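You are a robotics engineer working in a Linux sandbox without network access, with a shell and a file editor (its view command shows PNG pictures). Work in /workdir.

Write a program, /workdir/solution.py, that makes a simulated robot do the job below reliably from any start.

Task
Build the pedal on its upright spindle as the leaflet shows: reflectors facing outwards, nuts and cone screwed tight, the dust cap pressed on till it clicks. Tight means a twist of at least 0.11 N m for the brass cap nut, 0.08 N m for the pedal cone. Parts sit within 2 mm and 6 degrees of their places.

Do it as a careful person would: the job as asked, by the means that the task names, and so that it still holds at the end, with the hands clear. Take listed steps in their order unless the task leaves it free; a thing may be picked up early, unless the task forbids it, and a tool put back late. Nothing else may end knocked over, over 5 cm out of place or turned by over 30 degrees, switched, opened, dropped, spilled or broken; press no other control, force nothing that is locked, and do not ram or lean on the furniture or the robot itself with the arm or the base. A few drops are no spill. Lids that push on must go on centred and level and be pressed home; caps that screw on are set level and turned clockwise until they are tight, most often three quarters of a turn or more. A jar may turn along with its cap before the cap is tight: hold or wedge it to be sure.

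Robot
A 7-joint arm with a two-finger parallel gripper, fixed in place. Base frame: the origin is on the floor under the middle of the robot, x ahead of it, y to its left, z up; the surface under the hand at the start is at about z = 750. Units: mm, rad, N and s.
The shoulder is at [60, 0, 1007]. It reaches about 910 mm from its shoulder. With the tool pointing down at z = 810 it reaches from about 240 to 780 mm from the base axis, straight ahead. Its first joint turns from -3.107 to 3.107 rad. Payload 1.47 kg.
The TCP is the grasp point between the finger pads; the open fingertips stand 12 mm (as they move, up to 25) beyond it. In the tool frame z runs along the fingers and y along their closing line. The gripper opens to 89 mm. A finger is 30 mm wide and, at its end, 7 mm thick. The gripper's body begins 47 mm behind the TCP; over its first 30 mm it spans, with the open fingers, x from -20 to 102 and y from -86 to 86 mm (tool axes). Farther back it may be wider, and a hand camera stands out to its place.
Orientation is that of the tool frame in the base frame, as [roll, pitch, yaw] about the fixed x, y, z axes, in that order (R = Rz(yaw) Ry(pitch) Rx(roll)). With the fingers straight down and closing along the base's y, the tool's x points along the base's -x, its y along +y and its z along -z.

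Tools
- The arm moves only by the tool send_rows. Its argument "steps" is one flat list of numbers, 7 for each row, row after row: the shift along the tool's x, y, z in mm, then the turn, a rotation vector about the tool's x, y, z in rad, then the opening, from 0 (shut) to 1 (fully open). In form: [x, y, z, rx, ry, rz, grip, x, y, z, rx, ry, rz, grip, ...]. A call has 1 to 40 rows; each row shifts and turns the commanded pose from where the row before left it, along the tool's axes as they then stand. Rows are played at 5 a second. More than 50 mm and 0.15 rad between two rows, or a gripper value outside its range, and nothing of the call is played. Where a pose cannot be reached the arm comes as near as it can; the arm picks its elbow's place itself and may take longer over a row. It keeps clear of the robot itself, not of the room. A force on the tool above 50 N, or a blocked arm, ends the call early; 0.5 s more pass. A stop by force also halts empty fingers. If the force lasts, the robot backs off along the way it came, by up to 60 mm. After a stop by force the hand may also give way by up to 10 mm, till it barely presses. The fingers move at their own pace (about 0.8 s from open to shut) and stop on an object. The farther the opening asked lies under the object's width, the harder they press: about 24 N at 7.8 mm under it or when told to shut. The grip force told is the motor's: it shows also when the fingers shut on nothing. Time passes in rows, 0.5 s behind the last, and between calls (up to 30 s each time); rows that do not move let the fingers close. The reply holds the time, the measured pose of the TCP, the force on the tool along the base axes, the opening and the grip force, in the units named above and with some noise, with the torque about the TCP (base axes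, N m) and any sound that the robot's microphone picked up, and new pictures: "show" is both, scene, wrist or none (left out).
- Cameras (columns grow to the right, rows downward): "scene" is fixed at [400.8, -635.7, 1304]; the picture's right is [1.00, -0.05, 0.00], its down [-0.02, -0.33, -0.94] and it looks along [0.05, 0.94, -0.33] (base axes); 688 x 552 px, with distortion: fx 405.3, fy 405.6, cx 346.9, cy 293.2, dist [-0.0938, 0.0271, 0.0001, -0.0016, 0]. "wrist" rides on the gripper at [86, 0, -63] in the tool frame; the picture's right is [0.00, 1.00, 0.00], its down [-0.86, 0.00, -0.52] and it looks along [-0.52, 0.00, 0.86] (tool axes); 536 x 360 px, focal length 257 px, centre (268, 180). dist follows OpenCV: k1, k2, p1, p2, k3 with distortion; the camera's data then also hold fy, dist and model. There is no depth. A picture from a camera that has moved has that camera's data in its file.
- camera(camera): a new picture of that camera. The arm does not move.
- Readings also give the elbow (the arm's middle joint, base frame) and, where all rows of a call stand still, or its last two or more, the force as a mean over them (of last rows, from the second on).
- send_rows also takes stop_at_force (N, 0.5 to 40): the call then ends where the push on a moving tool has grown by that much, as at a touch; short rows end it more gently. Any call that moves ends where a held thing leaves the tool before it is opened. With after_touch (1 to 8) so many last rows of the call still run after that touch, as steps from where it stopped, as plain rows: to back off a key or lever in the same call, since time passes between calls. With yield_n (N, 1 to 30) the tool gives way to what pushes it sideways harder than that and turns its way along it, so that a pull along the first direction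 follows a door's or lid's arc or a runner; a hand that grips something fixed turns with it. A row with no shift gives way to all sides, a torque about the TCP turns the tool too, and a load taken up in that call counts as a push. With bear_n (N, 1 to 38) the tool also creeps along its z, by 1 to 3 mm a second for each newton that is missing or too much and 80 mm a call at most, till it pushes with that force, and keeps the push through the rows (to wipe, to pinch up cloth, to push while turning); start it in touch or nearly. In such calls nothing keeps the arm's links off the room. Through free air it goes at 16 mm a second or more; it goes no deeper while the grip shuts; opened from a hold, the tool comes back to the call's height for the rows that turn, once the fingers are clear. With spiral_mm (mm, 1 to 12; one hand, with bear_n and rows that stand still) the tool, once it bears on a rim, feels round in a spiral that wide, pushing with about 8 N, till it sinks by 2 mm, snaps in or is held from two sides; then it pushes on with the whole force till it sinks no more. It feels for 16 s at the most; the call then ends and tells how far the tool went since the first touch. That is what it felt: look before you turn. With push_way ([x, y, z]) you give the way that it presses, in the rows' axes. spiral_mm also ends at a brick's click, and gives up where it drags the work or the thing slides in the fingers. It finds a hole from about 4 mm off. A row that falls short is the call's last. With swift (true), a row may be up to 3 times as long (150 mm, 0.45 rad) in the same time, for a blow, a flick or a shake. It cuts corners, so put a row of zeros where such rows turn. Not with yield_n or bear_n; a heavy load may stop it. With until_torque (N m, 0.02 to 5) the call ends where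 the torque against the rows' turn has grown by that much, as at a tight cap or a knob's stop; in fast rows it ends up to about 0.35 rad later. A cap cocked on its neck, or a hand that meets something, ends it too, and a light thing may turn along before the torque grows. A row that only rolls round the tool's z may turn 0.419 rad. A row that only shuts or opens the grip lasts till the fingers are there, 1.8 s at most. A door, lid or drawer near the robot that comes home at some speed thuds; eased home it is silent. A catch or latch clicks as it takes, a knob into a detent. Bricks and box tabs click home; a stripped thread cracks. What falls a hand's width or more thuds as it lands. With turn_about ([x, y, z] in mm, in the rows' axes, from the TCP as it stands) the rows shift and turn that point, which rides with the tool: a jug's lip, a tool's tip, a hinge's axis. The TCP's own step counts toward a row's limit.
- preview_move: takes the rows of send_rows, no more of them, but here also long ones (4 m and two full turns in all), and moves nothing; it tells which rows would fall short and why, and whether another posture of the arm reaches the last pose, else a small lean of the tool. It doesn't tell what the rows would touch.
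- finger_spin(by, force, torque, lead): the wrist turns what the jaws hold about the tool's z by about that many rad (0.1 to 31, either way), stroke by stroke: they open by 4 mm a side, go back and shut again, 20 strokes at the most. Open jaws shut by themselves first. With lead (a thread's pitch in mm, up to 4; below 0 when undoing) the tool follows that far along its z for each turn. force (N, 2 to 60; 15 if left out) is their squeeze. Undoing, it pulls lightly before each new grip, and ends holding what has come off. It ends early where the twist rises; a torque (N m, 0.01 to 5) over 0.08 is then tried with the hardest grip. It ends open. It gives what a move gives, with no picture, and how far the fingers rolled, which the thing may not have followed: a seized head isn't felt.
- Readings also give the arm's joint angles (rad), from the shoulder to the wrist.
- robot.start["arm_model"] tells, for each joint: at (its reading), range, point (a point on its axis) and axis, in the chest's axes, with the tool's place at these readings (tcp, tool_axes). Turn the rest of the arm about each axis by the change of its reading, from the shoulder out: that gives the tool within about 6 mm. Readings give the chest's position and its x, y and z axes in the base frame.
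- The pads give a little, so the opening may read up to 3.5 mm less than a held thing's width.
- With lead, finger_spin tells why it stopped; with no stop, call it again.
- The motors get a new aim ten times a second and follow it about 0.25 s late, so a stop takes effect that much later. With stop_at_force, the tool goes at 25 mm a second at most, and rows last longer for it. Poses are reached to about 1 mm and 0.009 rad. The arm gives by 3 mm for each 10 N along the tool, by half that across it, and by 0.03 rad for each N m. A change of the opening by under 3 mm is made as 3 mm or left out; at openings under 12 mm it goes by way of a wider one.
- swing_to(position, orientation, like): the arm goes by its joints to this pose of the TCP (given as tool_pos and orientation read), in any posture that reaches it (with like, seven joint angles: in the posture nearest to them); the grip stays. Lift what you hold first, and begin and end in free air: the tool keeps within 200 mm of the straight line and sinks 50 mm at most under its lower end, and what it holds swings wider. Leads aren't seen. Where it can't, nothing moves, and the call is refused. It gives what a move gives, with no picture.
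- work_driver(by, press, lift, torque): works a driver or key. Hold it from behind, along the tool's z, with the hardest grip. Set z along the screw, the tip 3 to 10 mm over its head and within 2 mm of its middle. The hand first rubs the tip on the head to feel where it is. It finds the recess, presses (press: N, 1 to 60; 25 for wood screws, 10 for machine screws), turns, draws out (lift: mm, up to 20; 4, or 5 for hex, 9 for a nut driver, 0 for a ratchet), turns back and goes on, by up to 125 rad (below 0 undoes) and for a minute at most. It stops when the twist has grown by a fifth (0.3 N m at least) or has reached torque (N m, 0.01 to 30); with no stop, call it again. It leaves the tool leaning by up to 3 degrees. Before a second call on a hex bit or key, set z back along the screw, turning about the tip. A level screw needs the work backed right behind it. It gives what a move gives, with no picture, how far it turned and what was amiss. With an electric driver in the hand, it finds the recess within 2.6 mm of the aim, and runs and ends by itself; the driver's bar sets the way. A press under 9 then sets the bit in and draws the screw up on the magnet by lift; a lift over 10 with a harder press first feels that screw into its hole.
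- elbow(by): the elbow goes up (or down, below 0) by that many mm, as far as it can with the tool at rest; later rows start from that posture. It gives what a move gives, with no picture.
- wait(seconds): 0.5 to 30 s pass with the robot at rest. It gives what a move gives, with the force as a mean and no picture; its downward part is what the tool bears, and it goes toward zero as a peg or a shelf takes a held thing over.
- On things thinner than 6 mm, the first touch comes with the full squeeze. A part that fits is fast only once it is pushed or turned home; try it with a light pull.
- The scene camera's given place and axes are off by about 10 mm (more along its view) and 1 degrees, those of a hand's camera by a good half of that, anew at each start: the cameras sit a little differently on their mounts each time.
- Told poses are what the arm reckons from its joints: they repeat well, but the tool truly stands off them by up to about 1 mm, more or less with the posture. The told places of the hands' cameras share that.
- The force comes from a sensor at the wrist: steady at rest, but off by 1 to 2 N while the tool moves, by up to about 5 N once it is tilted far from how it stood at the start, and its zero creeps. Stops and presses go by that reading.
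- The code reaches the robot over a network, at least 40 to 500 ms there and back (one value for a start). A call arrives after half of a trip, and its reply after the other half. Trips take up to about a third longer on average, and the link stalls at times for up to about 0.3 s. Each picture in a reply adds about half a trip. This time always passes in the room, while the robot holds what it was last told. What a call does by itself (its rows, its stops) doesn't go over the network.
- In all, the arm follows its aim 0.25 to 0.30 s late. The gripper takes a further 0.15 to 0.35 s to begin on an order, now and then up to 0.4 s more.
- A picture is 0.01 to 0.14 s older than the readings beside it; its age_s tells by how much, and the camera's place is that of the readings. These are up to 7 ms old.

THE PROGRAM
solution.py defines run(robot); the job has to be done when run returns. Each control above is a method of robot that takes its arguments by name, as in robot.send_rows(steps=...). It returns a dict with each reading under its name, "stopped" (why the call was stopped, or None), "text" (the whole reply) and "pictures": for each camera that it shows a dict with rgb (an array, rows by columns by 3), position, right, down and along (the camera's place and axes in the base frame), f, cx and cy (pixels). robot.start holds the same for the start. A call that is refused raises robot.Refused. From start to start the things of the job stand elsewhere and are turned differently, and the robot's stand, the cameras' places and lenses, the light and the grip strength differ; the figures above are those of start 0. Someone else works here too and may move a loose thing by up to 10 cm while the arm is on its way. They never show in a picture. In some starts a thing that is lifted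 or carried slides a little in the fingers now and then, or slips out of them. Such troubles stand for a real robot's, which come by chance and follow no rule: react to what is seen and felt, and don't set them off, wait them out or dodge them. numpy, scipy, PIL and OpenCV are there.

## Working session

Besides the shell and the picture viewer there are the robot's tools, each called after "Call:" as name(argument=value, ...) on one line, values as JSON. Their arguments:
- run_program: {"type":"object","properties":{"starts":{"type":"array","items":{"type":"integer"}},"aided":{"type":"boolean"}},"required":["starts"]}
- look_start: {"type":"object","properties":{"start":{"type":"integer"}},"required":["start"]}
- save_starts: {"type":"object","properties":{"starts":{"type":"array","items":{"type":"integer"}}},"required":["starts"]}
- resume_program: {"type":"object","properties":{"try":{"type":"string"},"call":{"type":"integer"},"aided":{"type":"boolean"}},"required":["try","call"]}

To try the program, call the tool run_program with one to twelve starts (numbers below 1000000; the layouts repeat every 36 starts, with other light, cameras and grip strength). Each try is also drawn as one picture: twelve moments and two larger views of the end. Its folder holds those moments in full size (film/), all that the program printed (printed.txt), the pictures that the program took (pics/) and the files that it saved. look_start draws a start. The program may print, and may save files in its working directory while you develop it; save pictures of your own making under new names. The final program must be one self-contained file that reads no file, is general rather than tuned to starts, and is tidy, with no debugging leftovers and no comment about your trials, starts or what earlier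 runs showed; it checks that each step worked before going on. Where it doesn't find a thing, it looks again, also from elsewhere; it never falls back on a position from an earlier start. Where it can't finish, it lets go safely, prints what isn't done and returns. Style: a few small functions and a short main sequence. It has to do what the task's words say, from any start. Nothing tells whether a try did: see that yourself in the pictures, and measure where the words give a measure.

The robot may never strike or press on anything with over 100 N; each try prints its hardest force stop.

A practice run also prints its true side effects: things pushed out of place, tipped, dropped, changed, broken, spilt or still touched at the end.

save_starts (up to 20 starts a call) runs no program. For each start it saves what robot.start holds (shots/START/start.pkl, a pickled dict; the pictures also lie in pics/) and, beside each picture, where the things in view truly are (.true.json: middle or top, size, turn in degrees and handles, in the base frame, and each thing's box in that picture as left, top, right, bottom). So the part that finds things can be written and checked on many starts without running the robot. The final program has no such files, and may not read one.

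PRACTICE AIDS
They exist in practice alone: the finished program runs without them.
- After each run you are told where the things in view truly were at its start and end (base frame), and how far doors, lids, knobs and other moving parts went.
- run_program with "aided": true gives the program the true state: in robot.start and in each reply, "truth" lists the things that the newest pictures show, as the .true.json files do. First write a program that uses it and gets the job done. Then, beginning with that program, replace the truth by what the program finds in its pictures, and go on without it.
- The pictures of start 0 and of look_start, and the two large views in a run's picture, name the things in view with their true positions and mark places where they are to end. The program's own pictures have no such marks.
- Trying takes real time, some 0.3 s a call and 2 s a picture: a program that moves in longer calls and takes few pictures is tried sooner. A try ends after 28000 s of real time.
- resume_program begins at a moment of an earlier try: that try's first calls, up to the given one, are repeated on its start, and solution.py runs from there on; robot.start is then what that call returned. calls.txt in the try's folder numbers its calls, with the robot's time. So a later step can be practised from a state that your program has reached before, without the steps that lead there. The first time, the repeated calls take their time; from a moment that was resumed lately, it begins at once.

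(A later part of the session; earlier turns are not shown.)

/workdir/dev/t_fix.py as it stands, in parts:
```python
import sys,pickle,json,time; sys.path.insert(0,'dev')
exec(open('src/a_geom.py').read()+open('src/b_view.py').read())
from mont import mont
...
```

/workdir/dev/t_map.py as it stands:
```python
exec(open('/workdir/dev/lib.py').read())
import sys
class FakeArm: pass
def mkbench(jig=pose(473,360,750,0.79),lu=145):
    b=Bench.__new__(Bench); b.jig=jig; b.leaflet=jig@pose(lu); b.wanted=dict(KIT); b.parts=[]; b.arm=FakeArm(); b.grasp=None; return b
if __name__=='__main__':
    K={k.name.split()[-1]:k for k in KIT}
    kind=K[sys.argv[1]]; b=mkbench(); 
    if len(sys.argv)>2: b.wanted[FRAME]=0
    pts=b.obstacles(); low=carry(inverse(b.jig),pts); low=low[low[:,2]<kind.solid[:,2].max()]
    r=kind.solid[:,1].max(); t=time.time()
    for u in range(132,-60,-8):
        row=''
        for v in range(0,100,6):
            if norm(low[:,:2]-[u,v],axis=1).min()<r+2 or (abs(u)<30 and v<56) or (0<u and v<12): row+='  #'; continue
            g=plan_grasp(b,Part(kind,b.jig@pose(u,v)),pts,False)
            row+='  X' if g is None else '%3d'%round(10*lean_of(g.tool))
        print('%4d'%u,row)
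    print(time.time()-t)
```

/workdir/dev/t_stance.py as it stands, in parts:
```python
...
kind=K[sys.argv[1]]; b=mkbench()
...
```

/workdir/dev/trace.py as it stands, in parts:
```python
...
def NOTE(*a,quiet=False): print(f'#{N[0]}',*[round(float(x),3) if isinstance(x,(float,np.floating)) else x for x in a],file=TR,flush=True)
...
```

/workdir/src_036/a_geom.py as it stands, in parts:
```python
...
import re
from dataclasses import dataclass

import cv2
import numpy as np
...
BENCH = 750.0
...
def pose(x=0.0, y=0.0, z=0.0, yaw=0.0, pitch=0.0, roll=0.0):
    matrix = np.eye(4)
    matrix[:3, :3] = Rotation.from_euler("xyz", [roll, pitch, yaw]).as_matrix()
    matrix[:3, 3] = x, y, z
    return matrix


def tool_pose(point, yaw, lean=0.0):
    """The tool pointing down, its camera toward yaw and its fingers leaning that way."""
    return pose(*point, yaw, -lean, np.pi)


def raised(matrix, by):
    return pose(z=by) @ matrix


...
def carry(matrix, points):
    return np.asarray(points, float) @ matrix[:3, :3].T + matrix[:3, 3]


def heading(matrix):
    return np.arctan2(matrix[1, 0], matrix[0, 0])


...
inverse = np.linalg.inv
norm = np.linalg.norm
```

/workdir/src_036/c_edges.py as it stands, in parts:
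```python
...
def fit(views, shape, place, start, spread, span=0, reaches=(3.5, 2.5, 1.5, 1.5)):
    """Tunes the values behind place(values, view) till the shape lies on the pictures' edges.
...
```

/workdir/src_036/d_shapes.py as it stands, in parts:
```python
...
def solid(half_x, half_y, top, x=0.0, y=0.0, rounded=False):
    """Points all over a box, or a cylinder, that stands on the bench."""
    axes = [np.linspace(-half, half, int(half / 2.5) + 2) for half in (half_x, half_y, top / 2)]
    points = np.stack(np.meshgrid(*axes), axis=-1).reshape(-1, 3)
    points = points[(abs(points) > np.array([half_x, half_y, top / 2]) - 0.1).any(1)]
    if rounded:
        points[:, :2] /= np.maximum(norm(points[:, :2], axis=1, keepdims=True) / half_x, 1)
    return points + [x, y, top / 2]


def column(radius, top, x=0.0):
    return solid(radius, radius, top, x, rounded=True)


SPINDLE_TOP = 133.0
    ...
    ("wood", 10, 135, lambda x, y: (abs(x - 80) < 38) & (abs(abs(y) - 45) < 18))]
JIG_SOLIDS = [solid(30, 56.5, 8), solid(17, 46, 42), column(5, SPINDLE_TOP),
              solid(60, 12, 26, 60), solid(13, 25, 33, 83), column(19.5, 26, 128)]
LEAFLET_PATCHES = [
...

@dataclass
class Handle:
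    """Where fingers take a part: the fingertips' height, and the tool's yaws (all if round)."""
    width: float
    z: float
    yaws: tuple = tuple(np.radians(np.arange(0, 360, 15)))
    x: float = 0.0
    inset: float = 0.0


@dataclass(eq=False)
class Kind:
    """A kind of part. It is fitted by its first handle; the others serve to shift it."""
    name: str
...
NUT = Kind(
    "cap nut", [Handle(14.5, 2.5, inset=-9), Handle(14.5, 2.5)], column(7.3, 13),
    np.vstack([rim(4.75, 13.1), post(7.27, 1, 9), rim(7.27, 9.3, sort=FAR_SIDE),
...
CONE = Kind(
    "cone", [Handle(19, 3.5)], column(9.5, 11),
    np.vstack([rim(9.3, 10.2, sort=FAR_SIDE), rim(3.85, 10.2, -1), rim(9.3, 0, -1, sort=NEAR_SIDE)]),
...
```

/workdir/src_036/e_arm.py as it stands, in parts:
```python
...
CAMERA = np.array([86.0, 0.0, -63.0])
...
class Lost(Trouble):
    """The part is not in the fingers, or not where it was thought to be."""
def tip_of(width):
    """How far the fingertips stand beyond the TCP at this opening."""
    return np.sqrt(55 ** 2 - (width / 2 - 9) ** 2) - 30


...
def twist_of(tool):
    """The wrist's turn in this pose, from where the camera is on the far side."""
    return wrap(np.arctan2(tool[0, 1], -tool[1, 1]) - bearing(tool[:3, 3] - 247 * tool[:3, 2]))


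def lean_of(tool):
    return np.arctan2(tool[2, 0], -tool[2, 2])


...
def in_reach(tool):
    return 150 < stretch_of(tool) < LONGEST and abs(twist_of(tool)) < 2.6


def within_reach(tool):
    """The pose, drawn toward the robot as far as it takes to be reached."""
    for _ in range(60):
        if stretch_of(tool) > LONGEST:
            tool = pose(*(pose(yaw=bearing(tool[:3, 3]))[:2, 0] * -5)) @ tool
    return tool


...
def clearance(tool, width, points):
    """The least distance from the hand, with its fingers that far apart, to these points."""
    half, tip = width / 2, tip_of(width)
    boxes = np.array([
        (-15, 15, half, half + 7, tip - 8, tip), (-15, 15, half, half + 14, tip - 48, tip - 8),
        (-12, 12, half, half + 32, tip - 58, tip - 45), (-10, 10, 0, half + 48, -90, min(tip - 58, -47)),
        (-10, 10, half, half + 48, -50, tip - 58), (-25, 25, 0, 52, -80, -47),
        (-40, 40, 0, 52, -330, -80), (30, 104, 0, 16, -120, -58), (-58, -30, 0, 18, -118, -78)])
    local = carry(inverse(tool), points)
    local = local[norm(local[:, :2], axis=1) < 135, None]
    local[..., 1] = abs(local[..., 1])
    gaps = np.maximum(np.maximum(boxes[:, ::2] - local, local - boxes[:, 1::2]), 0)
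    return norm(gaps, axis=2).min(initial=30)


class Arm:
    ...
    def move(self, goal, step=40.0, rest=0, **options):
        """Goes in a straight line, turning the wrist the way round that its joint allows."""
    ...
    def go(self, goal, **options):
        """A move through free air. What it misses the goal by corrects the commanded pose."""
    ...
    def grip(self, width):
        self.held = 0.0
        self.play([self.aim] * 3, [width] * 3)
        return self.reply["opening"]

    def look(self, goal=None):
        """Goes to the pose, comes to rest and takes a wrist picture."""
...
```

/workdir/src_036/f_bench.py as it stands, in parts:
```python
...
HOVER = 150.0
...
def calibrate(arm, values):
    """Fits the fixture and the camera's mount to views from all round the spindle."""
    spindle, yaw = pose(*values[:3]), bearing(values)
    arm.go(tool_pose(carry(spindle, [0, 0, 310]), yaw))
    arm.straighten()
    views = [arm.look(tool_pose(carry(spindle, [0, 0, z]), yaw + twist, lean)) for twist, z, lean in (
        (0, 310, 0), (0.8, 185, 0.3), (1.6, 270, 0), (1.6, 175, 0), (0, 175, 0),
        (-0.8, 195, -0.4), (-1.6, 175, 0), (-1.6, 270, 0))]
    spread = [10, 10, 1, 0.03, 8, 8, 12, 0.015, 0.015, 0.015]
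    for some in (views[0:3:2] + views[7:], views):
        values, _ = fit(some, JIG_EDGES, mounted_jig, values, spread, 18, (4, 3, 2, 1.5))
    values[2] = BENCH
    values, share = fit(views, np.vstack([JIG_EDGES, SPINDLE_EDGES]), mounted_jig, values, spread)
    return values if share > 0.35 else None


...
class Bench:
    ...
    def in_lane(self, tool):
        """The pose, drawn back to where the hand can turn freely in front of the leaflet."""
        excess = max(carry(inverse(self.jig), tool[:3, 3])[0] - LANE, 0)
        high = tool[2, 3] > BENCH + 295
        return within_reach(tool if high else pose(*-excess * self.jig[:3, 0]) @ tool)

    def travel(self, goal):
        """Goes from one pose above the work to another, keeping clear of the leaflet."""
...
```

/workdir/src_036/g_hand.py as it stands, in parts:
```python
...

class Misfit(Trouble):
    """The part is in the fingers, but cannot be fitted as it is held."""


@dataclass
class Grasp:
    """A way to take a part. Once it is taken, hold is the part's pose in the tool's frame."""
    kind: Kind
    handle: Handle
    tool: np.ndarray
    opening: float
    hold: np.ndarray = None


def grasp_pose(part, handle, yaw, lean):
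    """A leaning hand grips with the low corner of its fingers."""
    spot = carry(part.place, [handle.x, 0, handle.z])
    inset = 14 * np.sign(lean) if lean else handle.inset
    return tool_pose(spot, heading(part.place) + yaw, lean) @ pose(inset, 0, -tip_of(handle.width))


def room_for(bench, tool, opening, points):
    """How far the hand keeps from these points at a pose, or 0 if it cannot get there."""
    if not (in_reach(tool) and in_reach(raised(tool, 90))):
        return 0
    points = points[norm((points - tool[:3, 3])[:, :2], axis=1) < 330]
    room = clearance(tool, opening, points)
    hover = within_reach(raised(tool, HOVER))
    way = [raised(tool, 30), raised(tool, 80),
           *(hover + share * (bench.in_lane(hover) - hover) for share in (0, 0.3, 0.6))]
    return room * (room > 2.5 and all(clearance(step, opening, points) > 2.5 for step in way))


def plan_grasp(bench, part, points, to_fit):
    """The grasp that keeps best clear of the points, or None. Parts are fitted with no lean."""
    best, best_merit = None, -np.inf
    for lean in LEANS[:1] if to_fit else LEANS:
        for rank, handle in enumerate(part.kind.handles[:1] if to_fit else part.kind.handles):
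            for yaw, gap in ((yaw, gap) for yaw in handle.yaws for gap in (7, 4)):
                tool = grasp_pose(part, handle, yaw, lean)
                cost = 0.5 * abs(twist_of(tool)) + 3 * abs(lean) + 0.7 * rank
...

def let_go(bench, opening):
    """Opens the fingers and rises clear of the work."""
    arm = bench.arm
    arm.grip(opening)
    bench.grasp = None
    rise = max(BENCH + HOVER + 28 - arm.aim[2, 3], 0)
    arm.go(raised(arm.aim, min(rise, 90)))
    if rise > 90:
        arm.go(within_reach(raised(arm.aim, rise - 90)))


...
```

```bash
cd /workdir && python3 - <<'E'
import re
def sub(f,a,b,n=1):
    s=open(f).read(); assert s.count(a)>=1,(f,a); open(f,'w').write(s.replace(a,b) if n==0 else s.replace(a,b,n))
# calibrate
sub('src/f_bench.py',"spread = [10, 10, 1, 0.03,","spread = [10, 10, 0, 0.03,")
sub('src/f_bench.py',"    values[2] = BENCH\n","")
# hand model
sub('src/e_arm.py',"""        (-15, 15, half, half + 7, tip - 8, tip), (-15, 15, half, half + 14, tip - 48, tip - 8),
""","""        (-15, 15, half, half + 7, tip - 48, tip), (-11.5, 11.5, half, half + 10.5, tip - 48, tip - 3),
        (-8, 8, half, half + 14, tip - 48, tip - 6), (-15, 15, half, half + 15, tip - 48, tip - 35),
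""")
sub('src/d_shapes.py',"solid(60, 12, 26, 60)","solid(60, 11.2, 26, 60)")
sub('src/d_shapes.py','''@dataclass
class Handle:
    """Where fingers take a part: the fingertips' height, and the tool's yaws (all if round)."""
    width: float
    z: float
    yaws: tuple = tuple(np.radians(np.arange(0, 360, 15)))
    x: float = 0.0
    inset: float = 0.0
''','''@dataclass
class Handle:
    """Where fingers take a part: the fingertips' height, and the tool's yaws (all if round).

    A stance is the hand's lean, and how far the middle of the fingertips stands past the part.
    """
    width: float
    z: float
    yaws: tuple = tuple(np.radians(np.arange(0, 360, 15)))
    x: float = 0.0
    stances: tuple = ((0, 0), (0, 6), (0, -6), (0, 12), (0, -12), (0.2, 14), (-0.2, -14),
                      (0.4, 14), (-0.4, -14), (0.6, 14), (0.8, 14))
''')
sub('src/d_shapes.py',"[Handle(14.5, 2.5, inset=-9), Handle(14.5, 2.5)]","[Handle(14.5, 2.5, stances=((0, -9),)), Handle(14.5, 2.5), Handle(14.5, 6.7)]")
sub('src/d_shapes.py','"cone", [Handle(19, 3.5)]','"cone", [Handle(19, 3.5), Handle(19, 6.7)]')
s=open('src/g_hand.py').read()
a=s.index("LEANS = "); b=s.index("def let_go")
s=s[:a]+'''class Misfit(Trouble):
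    """The part is in the fingers, but cannot be fitted as it is held."""


@dataclass
class Grasp:
    """A way to take a part. Once it is taken, hold is the part's pose in the tool's frame."""
    kind: Kind
    handle: Handle
    tool: np.ndarray
    opening: float
    in_sight: bool = True
    hold: np.ndarray = None


def room_for(bench, tool, opening, points):
    """How far the hand keeps from these points at a pose, or 0 if it cannot get there."""
    if not (in_reach(tool) and in_reach(raised(tool, 90))):
        return 0
    points = points[norm((points - tool[:3, 3])[:, :2], axis=1) < 330]
    room = clearance(tool, opening, points)
    hover = within_reach(raised(tool, HOVER))
    way = [raised(tool, 12), raised(tool, 30), raised(tool, 80),
           *(hover + share * (bench.in_lane(hover) - hover) for share in (0, 0.3, 0.6))]
    return room * (room > 1.5 and all(clearance(step, opening, points) > 1.5 for step in way))


def in_sight(tool, part, points):
    """Whether the camera sees a part past these points."""
    middle = carry(part.place, part.kind.edges[:, :3].mean(0))
    way = carry(tool, CAMERA) - middle
    way /= norm(way)
    along = (points - middle) @ way
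    return not ((along > 16) & (norm(np.cross(points - middle, way), axis=1) < 7)).any()


def grasps_of(part, to_fit):
    """All the ways to take a part, with their costs. There is one stance to fit it in."""
    count = 1 if to_fit else None
    for rank, handle in enumerate(part.kind.handles[:count]):
        spot = carry(part.place, [handle.x, 0, handle.z])
        for (lean, inset), yaw, gap in product(handle.stances[:count], handle.yaws, (7, 4, 2.5)):
            tool = tool_pose(spot, heading(part.place) + yaw, lean) @ pose(inset, 0, -tip_of(handle.width))
            cost = 0.5 * abs(twist_of(tool)) + 3 * abs(lean) + 0.1 * abs(inset) + 0.7 * rank
            yield cost, gap - 1, Grasp(part.kind, handle, tool, handle.width + 2 * gap)


def plan_grasp(bench, part, points, to_fit):
    """The grasp that keeps best clear of the points, or None."""
    best, best_merit = None, -np.inf
    for cost, enough, grasp in sorted(grasps_of(part, to_fit), key=lambda item: item[0] - item[1]):
        if enough - cost <= best_merit:
            break
        room = min(room_for(bench, grasp.tool, grasp.opening, points), enough)
        if room:
            grasp.in_sight = in_sight(grasp.tool, part, points)
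            merit = room - cost - 2 * (not grasp.in_sight)
            if merit > best_merit:
                best, best_merit = grasp, merit
    return best


def sighted(view, kind, place, level, upright, turns=(0,)):
    """The pose of a part that a view shows near a place, and the share of its edges that agree.

    Level and upright tell how far it may have moved in those directions.
    """
    spin = 0.05 * (len(kind.turns) > 1)
    off, share = max((fit([view], kind.edges, lambda values, _: place @ pose(*values), [0, 0, 0, turn],
                          [level, level, upright, spin], 3, (2.5, 2, 1.5, 1.5))
                      for turn in (turns if spin else (0,))), key=lambda result: result[1])
    NOTE("sighted", kind.name, off, share)
    return place @ pose(*off), share


def take(bench, part, grasp):
    """Grips a part, measures how it sits in the fingers, and lifts it."""
    arm, width, place = bench.arm, grasp.handle.width, part.place
    arm.width = grasp.opening
    bench.travel(within_reach(raised(grasp.tool, HOVER)))
    bench.parts.remove(part)
    arm.go(raised(grasp.tool, 90))
    NOTE("take", part.kind.name, carry(inverse(bench.jig), place[:3, 3]), "lean", lean_of(grasp.tool), grasp.opening - width, grasp.in_sight)
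    if arm.move(raised(grasp.tool, 3), stop_at_force=5):
        raise Lost("something was in the way of the fingers")
    view = arm.look(grasp.tool)
    if grasp.in_sight:
        place, share = sighted(view, part.kind, place, 2, 0)
        if share < 0.2 or norm((place - part.place)[:3, 3]) > 4:
            raise Lost("the part is no longer where it stood")
    if not -4 < arm.grip(max(width - 10, 0)) - width < 3:
        raise Lost("the fingers did not close on the part")
    arm.held = width
    if len(part.kind.turns) == 1:
        place = pose(*place[:3, 3], heading(arm.tool))
    grasp.hold = inverse(arm.tool) @ place
    grasp.hold[1, 3] -= carry(grasp.hold, [grasp.handle.x, 0, 0])[1]
    if grasp.in_sight:
        grasp.hold = inverse(arm.tool) @ sighted(arm.look(), part.kind, arm.tool @ grasp.hold, 2, 0)[0]
    bench.grasp = grasp
    arm.go(raised(arm.aim, 90))
    arm.go(within_reach(raised(arm.aim, HOVER - 90)))


'''+s[b:]
open('src/g_hand.py','w').write(s)
sub('src/a_geom.py',"from dataclasses import dataclass\n","from dataclasses import dataclass\nfrom itertools import product\n")
E
sed -i 's/ST=\[.*/ST=[(0,0),(0,6),(0,-6),(0,12),(0,-12),(.2,14),(-.2,-14),(.4,14),(-.4,-14),(.6,14),(.8,14)]/' dev/t_stance.py; python3 dev/t_stance.py cage; python3 dev/t_stance.py cone | head -17
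```

```text
 41  24  0.0  0.0  0.0  0.0  0.0  0.0  0.0  0.0  0.0  0.0  0.0
 44  24  0.0  0.0  0.0  0.0  0.0  0.0  0.0  0.0  0.0  0.0  0.0
 48  24  0.0  0.0  0.0  0.0  0.0  0.0  0.0  0.0  0.0  0.0  0.0
 52  24  0.0  0.0  0.0  0.0  0.0  0.0  0.0  0.0  0.0  0.0  0.0
 58  24  0.0  0.0  0.0  0.1  0.1  0.0  0.0  0.0  0.0  0.0  0.0
 41  30  0.0  0.0  0.0  0.0  0.0  0.0  0.0  0.0  0.0  0.0  0.0
 44  30  0.0  0.0  0.0  0.0  0.0  0.0  0.0  0.0  0.0  0.0  0.0
 48  30  0.0  0.0  0.0  0.0  0.0  0.0  0.0  0.0  0.0  0.0  0.0
 52  30  0.0  0.0  0.0  0.0  0.0  0.0  0.0  0.0  0.0  0.0  0.0
 58  30  0.0  0.1  0.1  1.3  1.3  0.0  0.0  0.0  0.0  0.0  0.0
 41  36  0.0  0.0  0.0  0.0  0.0  0.0  0.0  0.0  0.0  0.0  0.0
 44  36  0.0  0.2  0.0  0.0  0.0  0.0  0.0  0.0  0.0  0.0  0.0
 52  36  0.0  0.0  0.0  1.0  1.0  0.0  0.0  0.0  0.3  0.4  0.0
 58  36  2.5  1.3  1.3  3.4  3.4  1.3  1.3  3.0  3.0  0.0  0.0
 41  42  0.0  2.0  0.0  2.0  0.0  0.0  0.0  0.0  0.0  0.0  0.0
 44  47  0.5  5.0  0.0  4.4  0.0  0.0  0.0  0.0  0.7  0.0  0.0
 52  47  4.2  5.0  2.9  4.3  3.2  2.5  2.5  2.7  2.7  2.1  0.1
108  30  0.0  0.0  0.0  3.6  3.6  0.8  0.8  0.0  0.0  0.0  0.0
108  36  0.0  3.5  3.5  7.6  7.6  6.5  6.5  0.9  0.9  0.0  0.0
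116  34  0.0  0.2  0.2  2.3  2.3  2.2  2.2  0.0  0.0  0.0  0.0
124  34  0.0  0.2  0.2  1.4  1.4  0.6  0.0  0.0  0.0  0.0  0.0
124  45  0.8  2.4  0.2  6.8  1.8  3.7  0.0  0.0  0.0  1.6  1.9
130  60  0.0  2.1  0.0  3.6  0.1  0.1  0.0  0.0  0.0  2.2  3.3
         0.0  0.0  0.0  0.0  0.0  0.2 -0.2  0.4 -0.4  0.6  0.8
           0    6   -6   12  -12   14  -14   14  -14   14   14
 41  24  0.0  0.0  0.0  0.0  0.0  0.0  0.0  0.0  0.0  0.0  0.0
 44  24  0.0  0.0  0.0  0.0  0.0  0.0  0.0  0.0  0.0  0.0  0.0
 48  24  0.0  0.0  0.0  0.0  0.0  0.0  0.0  0.0  0.0  0.0  0.0
 52  24  0.0  0.0  0.0  0.0  0.0  0.0  0.0  0.0  0.0  0.0  0.0
 58  24  0.0  0.0  0.0  0.3  0.3  0.0  0.0  0.0  0.0  0.0  0.0
 41  30  0.0  0.0  0.0  0.0  0.0  0.0  0.0  0.0  0.0  0.0  0.0
 44  30  0.0  0.0  0.0  0.0  0.0  0.0  0.0  0.0  0.0  0.0  0.0
 48  30  0.0  0.0  0.0  0.0  0.0  0.0  0.0  0.0  0.0  0.0  0.0
 52  30  0.0  0.0  0.0  0.0  0.0  0.0  0.0  0.3  0.3  0.0  0.0
 58  30  0.0  0.3  0.3  1.8  1.8  1.9  1.9  0.7  0.7  0.0  0.0
 41  36  0.0  0.0  0.0  0.0  0.0  0.0  0.0  0.0  0.0  0.0  0.0
 44  36  0.0  0.2  0.0  0.0  0.0  0.0  0.0  0.0  0.0  0.0  0.0
 52  36  0.3  0.5  0.5  1.9  1.9  0.0  0.3  2.7  2.7  1.4  0.0
 58  36  2.5  2.5  2.5  5.1  5.1  3.3  3.3  4.8  4.8  1.2  0.0
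 41  42  0.0  2.0  0.0  2.0  0.0  0.0  0.1  0.0  0.8  0.0  0.0
 44  47  0.5  5.0  0.0  4.4  0.0  0.0  1.3  0.0  3.4  0.0  0.2
 52  47  4.2  5.0  2.9  6.5  3.3  2.5  3.3  3.6  3.6  5.3  3.3
```

```bash
cd /workdir && sed -i 's/ST=\[.*/ST=[(0,0),(0,6),(0,-6),(0,12),(0,-12),(.12,0),(-.12,0),(.12,-6),(-.12,6),(.12,-12),(-.12,12),(.2,-12),(-.2,12),(.2,14),(-.2,-14),(.4,14),(-.4,-14),(.6,14)]/' dev/t_stance.py; python3 dev/t_stance.py cage & python3 dev/t_stance.py cone > /tmp/c.txt; wait; head -17 /tmp/c.txt
```

```text
 41  24  0.0  0.0  0.0  0.0  0.0  0.0  0.0  0.0  0.0  0.0  0.0  0.0  0.0  0.0  0.0  0.0  0.0  0.0
 44  24  0.0  0.0  0.0  0.0  0.0  0.0  0.0  0.0  0.0  0.0  0.0  0.0  0.0  0.0  0.0  0.0  0.0  0.0
 48  24  0.0  0.0  0.0  0.0  0.0  0.0  0.0  0.0  0.0  0.0  0.0  0.0  0.0  0.0  0.0  0.0  0.0  0.0
 52  24  0.0  0.0  0.0  0.0  0.0  0.0  0.0  0.0  0.0  0.0  0.0  0.0  0.0  0.0  0.0  0.0  0.0  0.0
 58  24  0.0  0.0  0.0  0.1  0.1  0.0  0.0  0.0  0.0  0.0  0.0  0.1  0.1  0.0  0.0  0.0  0.0  0.0
 41  30  0.0  0.0  0.0  0.0  0.0  0.0  0.0  0.0  0.0  0.0  0.0  0.0  0.0  0.0  0.0  0.0  0.0  0.0
 44  30  0.0  0.0  0.0  0.0  0.0  0.0  0.0  0.0  0.0  0.0  0.0  0.0  0.0  0.0  0.0  0.0  0.0  0.0
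 48  30  0.0  0.0  0.0  0.0  0.0  0.0  0.0  0.0  0.0  0.0  0.0  0.0  0.0  0.0  0.0  0.0  0.0  0.0
 52  30  0.0  0.0  0.0  0.0  0.0  0.0  0.0  0.0  0.0  0.0  0.0  0.0  0.0  0.0  0.0  0.0  0.0  0.0
 58  30  0.0  0.1  0.1  1.3  1.3  0.0  0.0  0.3  0.3  2.0  2.0  2.1  2.1  0.0  0.0  0.0  0.0  0.0
 41  36  0.0  0.0  0.0  0.0  0.0  0.0  0.0  0.0  0.0  0.0  0.0  0.0  0.0  0.0  0.0  0.0  0.0  0.0
 44  36  0.0  0.2  0.0  0.0  0.0  0.0  0.0  0.0  0.0  0.0  0.0  0.0  0.0  0.0  0.0  0.0  0.0  0.0
 52  36  0.0  0.0  0.0  1.0  1.0  0.0  0.0  0.0  0.0  1.5  1.5  1.6  1.6  0.0  0.0  0.0  0.3  0.4
 58  36  2.5  1.3  1.3  3.4  3.4  1.8  1.8  2.0  2.0  3.4  3.4  3.7  3.7  1.3  1.3  3.0  3.0  0.0
 41  42  0.0  2.0  0.0  2.0  0.0  0.0  0.0  0.0  2.2  0.0  0.6  0.0  0.0  0.0  0.0  0.0  0.0  0.0
 44  47  0.5  5.0  0.0  4.4  0.0  0.0  0.8  0.0  3.0  0.2  4.5  0.0  4.6  0.0  0.0  0.0  0.7  0.0
 52  47  4.2  5.0  2.9  4.3  3.2  1.9  2.8  3.0  3.5  2.1  6.7  1.4  6.8  2.5  2.5  2.7  2.7  2.1
108  30  0.0  0.0  0.0  3.6  3.6  0.0  0.0  0.0  0.0  3.3  3.3  2.3  2.3  0.8  0.8  0.0  0.0  0.0
108  36  0.0  3.5  3.5  7.6  7.6  0.0  0.0  3.6  3.6  7.5  7.6  7.5  7.6  6.5  6.5  0.9  0.9  0.0
116  34  0.0  0.2  0.2  2.3  2.3  0.0  0.0  0.0  0.0  2.7  2.7  2.7  2.7  2.2  2.2  0.0  0.0  0.0
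124  34  0.0  0.2  0.2  1.4  1.4  0.0  0.0  2.1  2.1  2.7  2.7  2.7  2.7  0.6  0.0  0.0  0.0  0.0
124  45  0.8  2.4  0.2  6.8  1.8  1.3  1.5  2.8  5.2  4.4  7.9  7.9  7.9  3.7  0.0  0.0  0.0  1.6
130  60  0.0  2.1  0.0  3.6  0.1  0.0  0.0  0.0  3.4  1.0  5.5  4.4  6.8  0.1  0.0  0.0  0.0  2.2
         0.0  0.0  0.0  0.0  0.0  0.1 -0.1  0.1 -0.1  0.1 -0.1  0.2 -0.2  0.2 -0.2  0.4 -0.4  0.6
           0    6   -6   12  -12    0    0   -6    6  -12   12  -12   12   14  -14   14  -14   14
 41  24  0.0  0.0  0.0  0.0  0.0  0.0  0.0  0.0  0.0  0.0  0.0  0.0  0.0  0.0  0.0  0.0  0.0  0.0
 44  24  0.0  0.0  0.0  0.0  0.0  0.0  0.0  0.0  0.0  0.0  0.0  0.0  0.0  0.0  0.0  0.0  0.0  0.0
 48  24  0.0  0.0  0.0  0.0  0.0  0.0  0.0  0.0  0.0  0.0  0.0  0.0  0.0  0.0  0.0  0.0  0.0  0.0
 52  24  0.0  0.0  0.0  0.0  0.0  0.0  0.0  0.0  0.0  0.0  0.0  0.0  0.0  0.0  0.0  0.0  0.0  0.0
 58  24  0.0  0.0  0.0  0.3  0.3  0.0  0.0  0.0  0.0  0.2  0.2  0.2  0.2  0.0  0.0  0.0  0.0  0.0
 41  30  0.0  0.0  0.0  0.0  0.0  0.0  0.0  0.0  0.0  0.0  0.0  0.0  0.0  0.0  0.0  0.0  0.0  0.0
 44  30  0.0  0.0  0.0  0.0  0.0  0.0  0.0  0.0  0.0  0.0  0.0  0.0  0.0  0.0  0.0  0.0  0.0  0.0
 48  30  0.0  0.0  0.0  0.0  0.0  0.0  0.0  0.0  0.0  0.0  0.0  0.0  0.0  0.0  0.0  0.0  0.0  0.0
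 52  30  0.0  0.0  0.0  0.0  0.0  0.0  0.0  0.0  0.0  0.0  0.0  0.0  0.0  0.0  0.0  0.3  0.3  0.0
 58  30  0.0  0.3  0.3  1.8  1.8  0.0  0.0  0.4  0.4  2.2  2.2  2.3  2.3  1.9  1.9  0.7  0.7  0.0
 41  36  0.0  0.0  0.0  0.0  0.0  0.0  0.0  0.0  0.0  0.0  0.0  0.0  0.0  0.0  0.0  0.0  0.0  0.0
 44  36  0.0  0.2  0.0  0.0  0.0  0.0  0.0  0.0  0.0  0.0  0.0  0.0  0.0  0.0  0.0  0.0  0.0  0.0
 52  36  0.3  0.5  0.5  1.9  1.9  0.4  0.4  1.2  1.2  2.0  2.0  1.8  1.8  0.0  0.3  2.7  2.7  1.4
 58  36  2.5  2.5  2.5  5.1  5.1  2.6  2.6  2.1  2.1  3.6  3.6  3.6  3.6  3.3  3.3  4.8  4.8  1.2
 41  42  0.0  2.0  0.0  2.0  0.0  0.0  0.2  0.0  2.1  0.0  0.7  0.0  0.0  0.0  0.1  0.0  0.8  0.0
 44  47  0.5  5.0  0.0  4.4  0.0  0.0  0.7  0.0  3.4  0.0  4.5  0.0  4.5  0.0  1.3  0.0  3.4  0.0
 52  47  4.2  5.0  2.9  6.5  3.3  1.9  3.0  2.9  3.8  2.1  6.8  1.6  6.8  2.5  3.3  3.6  3.6  5.3
```

```bash
cd /workdir && python3 - <<'E'
def sub(f,a,b,n=1):
    s=open(f).read(); assert s.count(a)>=1,(f,a); open(f,'w').write(s.replace(a,b) if n==0 else s.replace(a,b,n))
sub('src/d_shapes.py',"int(half / 2.5) + 2","int(half / 1.6) + 2")
sub('src/d_shapes.py',"""def column(radius, top, x=0.0):
    return solid(radius, radius, top, x, rounded=True)""","""def column(radius, top, x=0.0, y=0.0):
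    return solid(radius, radius, top, x, y, rounded=True)""")
sub('src/d_shapes.py',"""JIG_SOLIDS = [solid(30, 56.5, 8), solid(17, 46, 42), column(5, SPINDLE_TOP),
""","""JIG_SOLIDS = [np.vstack([solid(30, 56.5, 5), *(column(4, 8, x, y) for x in (-22, 22) for y in (-48, 48))]),
              solid(17, 46, 42), column(5, SPINDLE_TOP),
""")
sub('src/e_arm.py',"""    local = local[norm(local[:, :2], axis=1) < 135, None]
    local[..., 1] = abs(local[..., 1])
""","""    local[:, 1] = abs(local[:, 1])
    near = (local > boxes[:, ::2].min(0) - 12) & (local < boxes[:, 1::2].max(0) + 12)
    local = local[near.all(1), None]
""")
sub('src/e_arm.py',"min(initial=30)","min(initial=12)")
E
python3 dev/t_stance.py cage & python3 dev/t_stance.py cone > /tmp/c.txt; wait; head -17 /tmp/c.txt
```

```text
 41  24  0.0  0.0  0.0  0.0  0.0  0.0  0.0  0.0  0.0  0.0  0.0  0.0  0.0  0.0  0.0  0.0  0.0  0.0
 44  24  0.0  0.0  0.0  0.0  0.0  0.0  0.0  0.0  0.0  0.0  0.0  0.0  0.0  0.0  0.0  0.0  0.0  0.0
 48  24  0.0  0.0  0.0  0.0  0.0  0.0  0.0  0.0  0.0  0.0  0.0  0.0  0.0  0.0  0.0  0.0  0.0  0.0
 52  24  0.0  0.0  0.0  0.0  0.0  0.0  0.0  0.0  0.0  0.0  0.0  0.0  0.0  0.0  0.0  0.0  0.0  0.0
 58  24  0.0  0.0  0.0  0.0  0.0  0.0  0.0  0.0  0.0  0.1  0.1  0.1  0.1  0.0  0.0  0.0  0.0  0.0
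 41  30  0.0  0.0  0.0  0.0  0.0  0.0  0.0  0.0  0.0  0.0  0.0  0.0  0.0  0.0  0.0  0.0  0.0  0.0
 44  30  0.0  0.0  0.0  0.0  0.0  0.0  0.0  0.0  0.0  0.0  0.0  0.0  0.0  0.0  0.0  0.0  0.0  0.0
 48  30  0.0  0.0  0.0  0.0  0.0  0.0  0.0  0.0  0.0  0.0  0.0  0.4  0.4  0.0  0.0  0.0  0.0  0.0
 52  30  0.0  0.0  0.0  0.0  0.0  0.0  0.0  0.0  0.0  0.0  0.0  0.0  0.0  0.0  0.0  0.0  0.0  0.0
 58  30  0.0  0.3  0.3  1.5  1.5  0.0  0.0  0.2  0.2  2.2  2.2  2.4  2.4  1.3  1.3  0.0  0.0  0.0
 41  36  0.0  0.0  0.0  0.0  0.0  0.0  0.0  0.0  0.0  0.0  0.0  0.0  0.4  0.0  0.0  0.0  0.0  0.0
 44  36  0.0  0.0  0.0  0.0  0.0  0.0  0.0  0.0  0.0  0.0  0.0  0.0  0.4  0.0  0.0  0.0  0.0  0.0
 52  36  0.1  0.1  0.1  1.0  1.0  0.0  0.0  0.6  0.6  2.2  2.2  3.4  3.4  0.0  0.2  2.1  2.1  0.0
 58  36  2.7  1.7  1.7  3.6  3.6  2.6  2.6  2.2  2.2  3.5  3.5  3.9  3.9  1.8  1.8  3.4  3.4  0.0
 41  42  0.0  2.0  0.0  2.0  0.0  0.0  0.0  0.0  2.1  0.0  0.4  0.0  1.9  0.0  0.0  0.0  0.0  0.0
 44  47  0.0  5.0  0.0  4.4  0.0  0.0  0.0  0.0  3.0  0.0  4.4  0.4  4.9  0.0  0.0  0.0  1.9  0.0
 52  47  4.2  4.7  2.2  4.3  3.3  2.0  2.9  2.4  3.5  2.2  6.7  3.6  7.0  2.7  2.7  2.4  2.9  4.0
108  30  0.0  0.0  0.0  2.9  2.9  0.0  0.0  0.0  0.0  2.9  2.9  2.4  2.4  0.7  0.7  0.0  0.0  0.0
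108  36  0.0  3.4  3.4  7.6  7.6  0.0  0.0  3.5  3.5  7.5  7.6  7.5  7.6  6.1  6.1  1.0  1.0  0.0
116  34  0.0  0.2  0.2  2.3  2.3  0.0  0.0  0.0  0.0  2.7  2.7  2.8  2.8  2.2  2.2  0.0  0.0  0.0
124  34  0.0  0.2  0.2  1.4  1.4  0.0  0.0  2.1  2.1  2.7  2.7  2.7  2.7  0.6  0.0  0.0  0.0  0.0
124  45  0.8  2.4  0.2  6.8  1.8  1.3  1.7  2.8  5.3  4.4  7.9  7.9  7.9  3.7  0.0  0.0  0.0  1.3
130  60  0.0  2.1  0.0  3.6  0.1  0.0  0.0  0.0  3.4  1.0  5.5  4.4  6.8  0.1  0.0  0.0  0.0  2.2
         0.0  0.0  0.0  0.0  0.0  0.1 -0.1  0.1 -0.1  0.1 -0.1  0.2 -0.2  0.2 -0.2  0.4 -0.4  0.6
           0    6   -6   12  -12    0    0   -6    6  -12   12  -12   12   14  -14   14  -14   14
 41  24  0.0  0.0  0.0  0.0  0.0  0.0  0.0  0.0  0.0  0.0  0.0  0.0  0.0  0.0  0.0  0.0  0.0  0.0
 44  24  0.0  0.0  0.0  0.0  0.0  0.0  0.0  0.0  0.0  0.0  0.0  0.0  0.0  0.0  0.0  0.0  0.0  0.0
 48  24  0.0  0.0  0.0  0.0  0.0  0.0  0.0  0.0  0.0  0.0  0.0  0.0  0.0  0.0  0.0  0.0  0.0  0.0
 52  24  0.0  0.0  0.0  0.0  0.0  0.0  0.0  0.0  0.0  0.0  0.0  0.0  0.0  0.0  0.0  0.0  0.0  0.0
 58  24  0.0  0.0  0.0  0.0  0.0  0.0  0.0  0.0  0.0  0.1  0.1  0.2  0.2  0.0  0.0  0.0  0.0  0.0
 41  30  0.0  0.0  0.0  0.0  0.0  0.0  0.0  0.0  0.2  0.0  0.7  0.0  0.0  0.0  0.0  0.0  0.0  0.0
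 44  30  0.0  0.0  0.0  0.8  0.8  0.0  0.0  0.0  0.0  0.0  0.0  0.0  0.0  0.0  0.0  0.0  0.0  0.0
 48  30  0.0  0.0  0.0  0.0  0.0  0.0  0.0  0.0  0.0  0.3  0.3  0.7  0.7  0.0  0.0  0.0  0.0  0.0
 52  30  0.0  0.5  0.5  1.1  1.1  0.0  0.0  0.0  0.0  2.0  2.0  0.2  0.2  0.0  0.0  0.0  0.0  0.0
 58  30  0.0  0.4  0.4  3.3  3.3  0.0  0.0  0.4  0.4  2.2  2.2  2.4  2.4  2.0  2.0  0.9  0.9  0.0
 41  36  0.0  0.0  0.0  0.2  0.0  0.0  0.0  0.0  0.0  0.0  0.3  0.0  0.4  0.0  0.0  0.0  0.0  0.0
 44  36  0.0  0.0  0.0  1.8  0.5  0.2  0.9  0.0  1.2  0.0  1.2  0.0  0.7  0.0  0.0  0.0  0.0  0.0
 52  36  0.3  1.8  1.8  3.2  3.2  0.3  0.3  2.2  2.2  3.4  3.4  3.5  3.5  0.0  0.8  3.0  3.0  1.6
 58  36  2.7  4.7  4.7  5.1  5.1  2.9  2.9  3.2  3.2  5.7  5.7  4.2  4.2  3.2  3.2  4.7  4.7  1.2
 41  42  0.0  2.0  0.0  2.0  0.0  0.0  3.2  0.0  3.5  0.0  2.0  0.0  2.2  0.0  0.4  0.0  1.1  0.0
 44  47  1.9  5.0  1.9  4.7  0.0  0.0  3.5  0.0  3.4  1.6  4.9  0.4  5.0  0.1  3.2  0.2  4.8  0.3
 52  47  4.2  5.1  3.5  6.5  3.6  3.2  4.6  3.8  3.9  3.7  6.9  3.8  7.0  3.7  6.2  3.7  3.7  5.6
```

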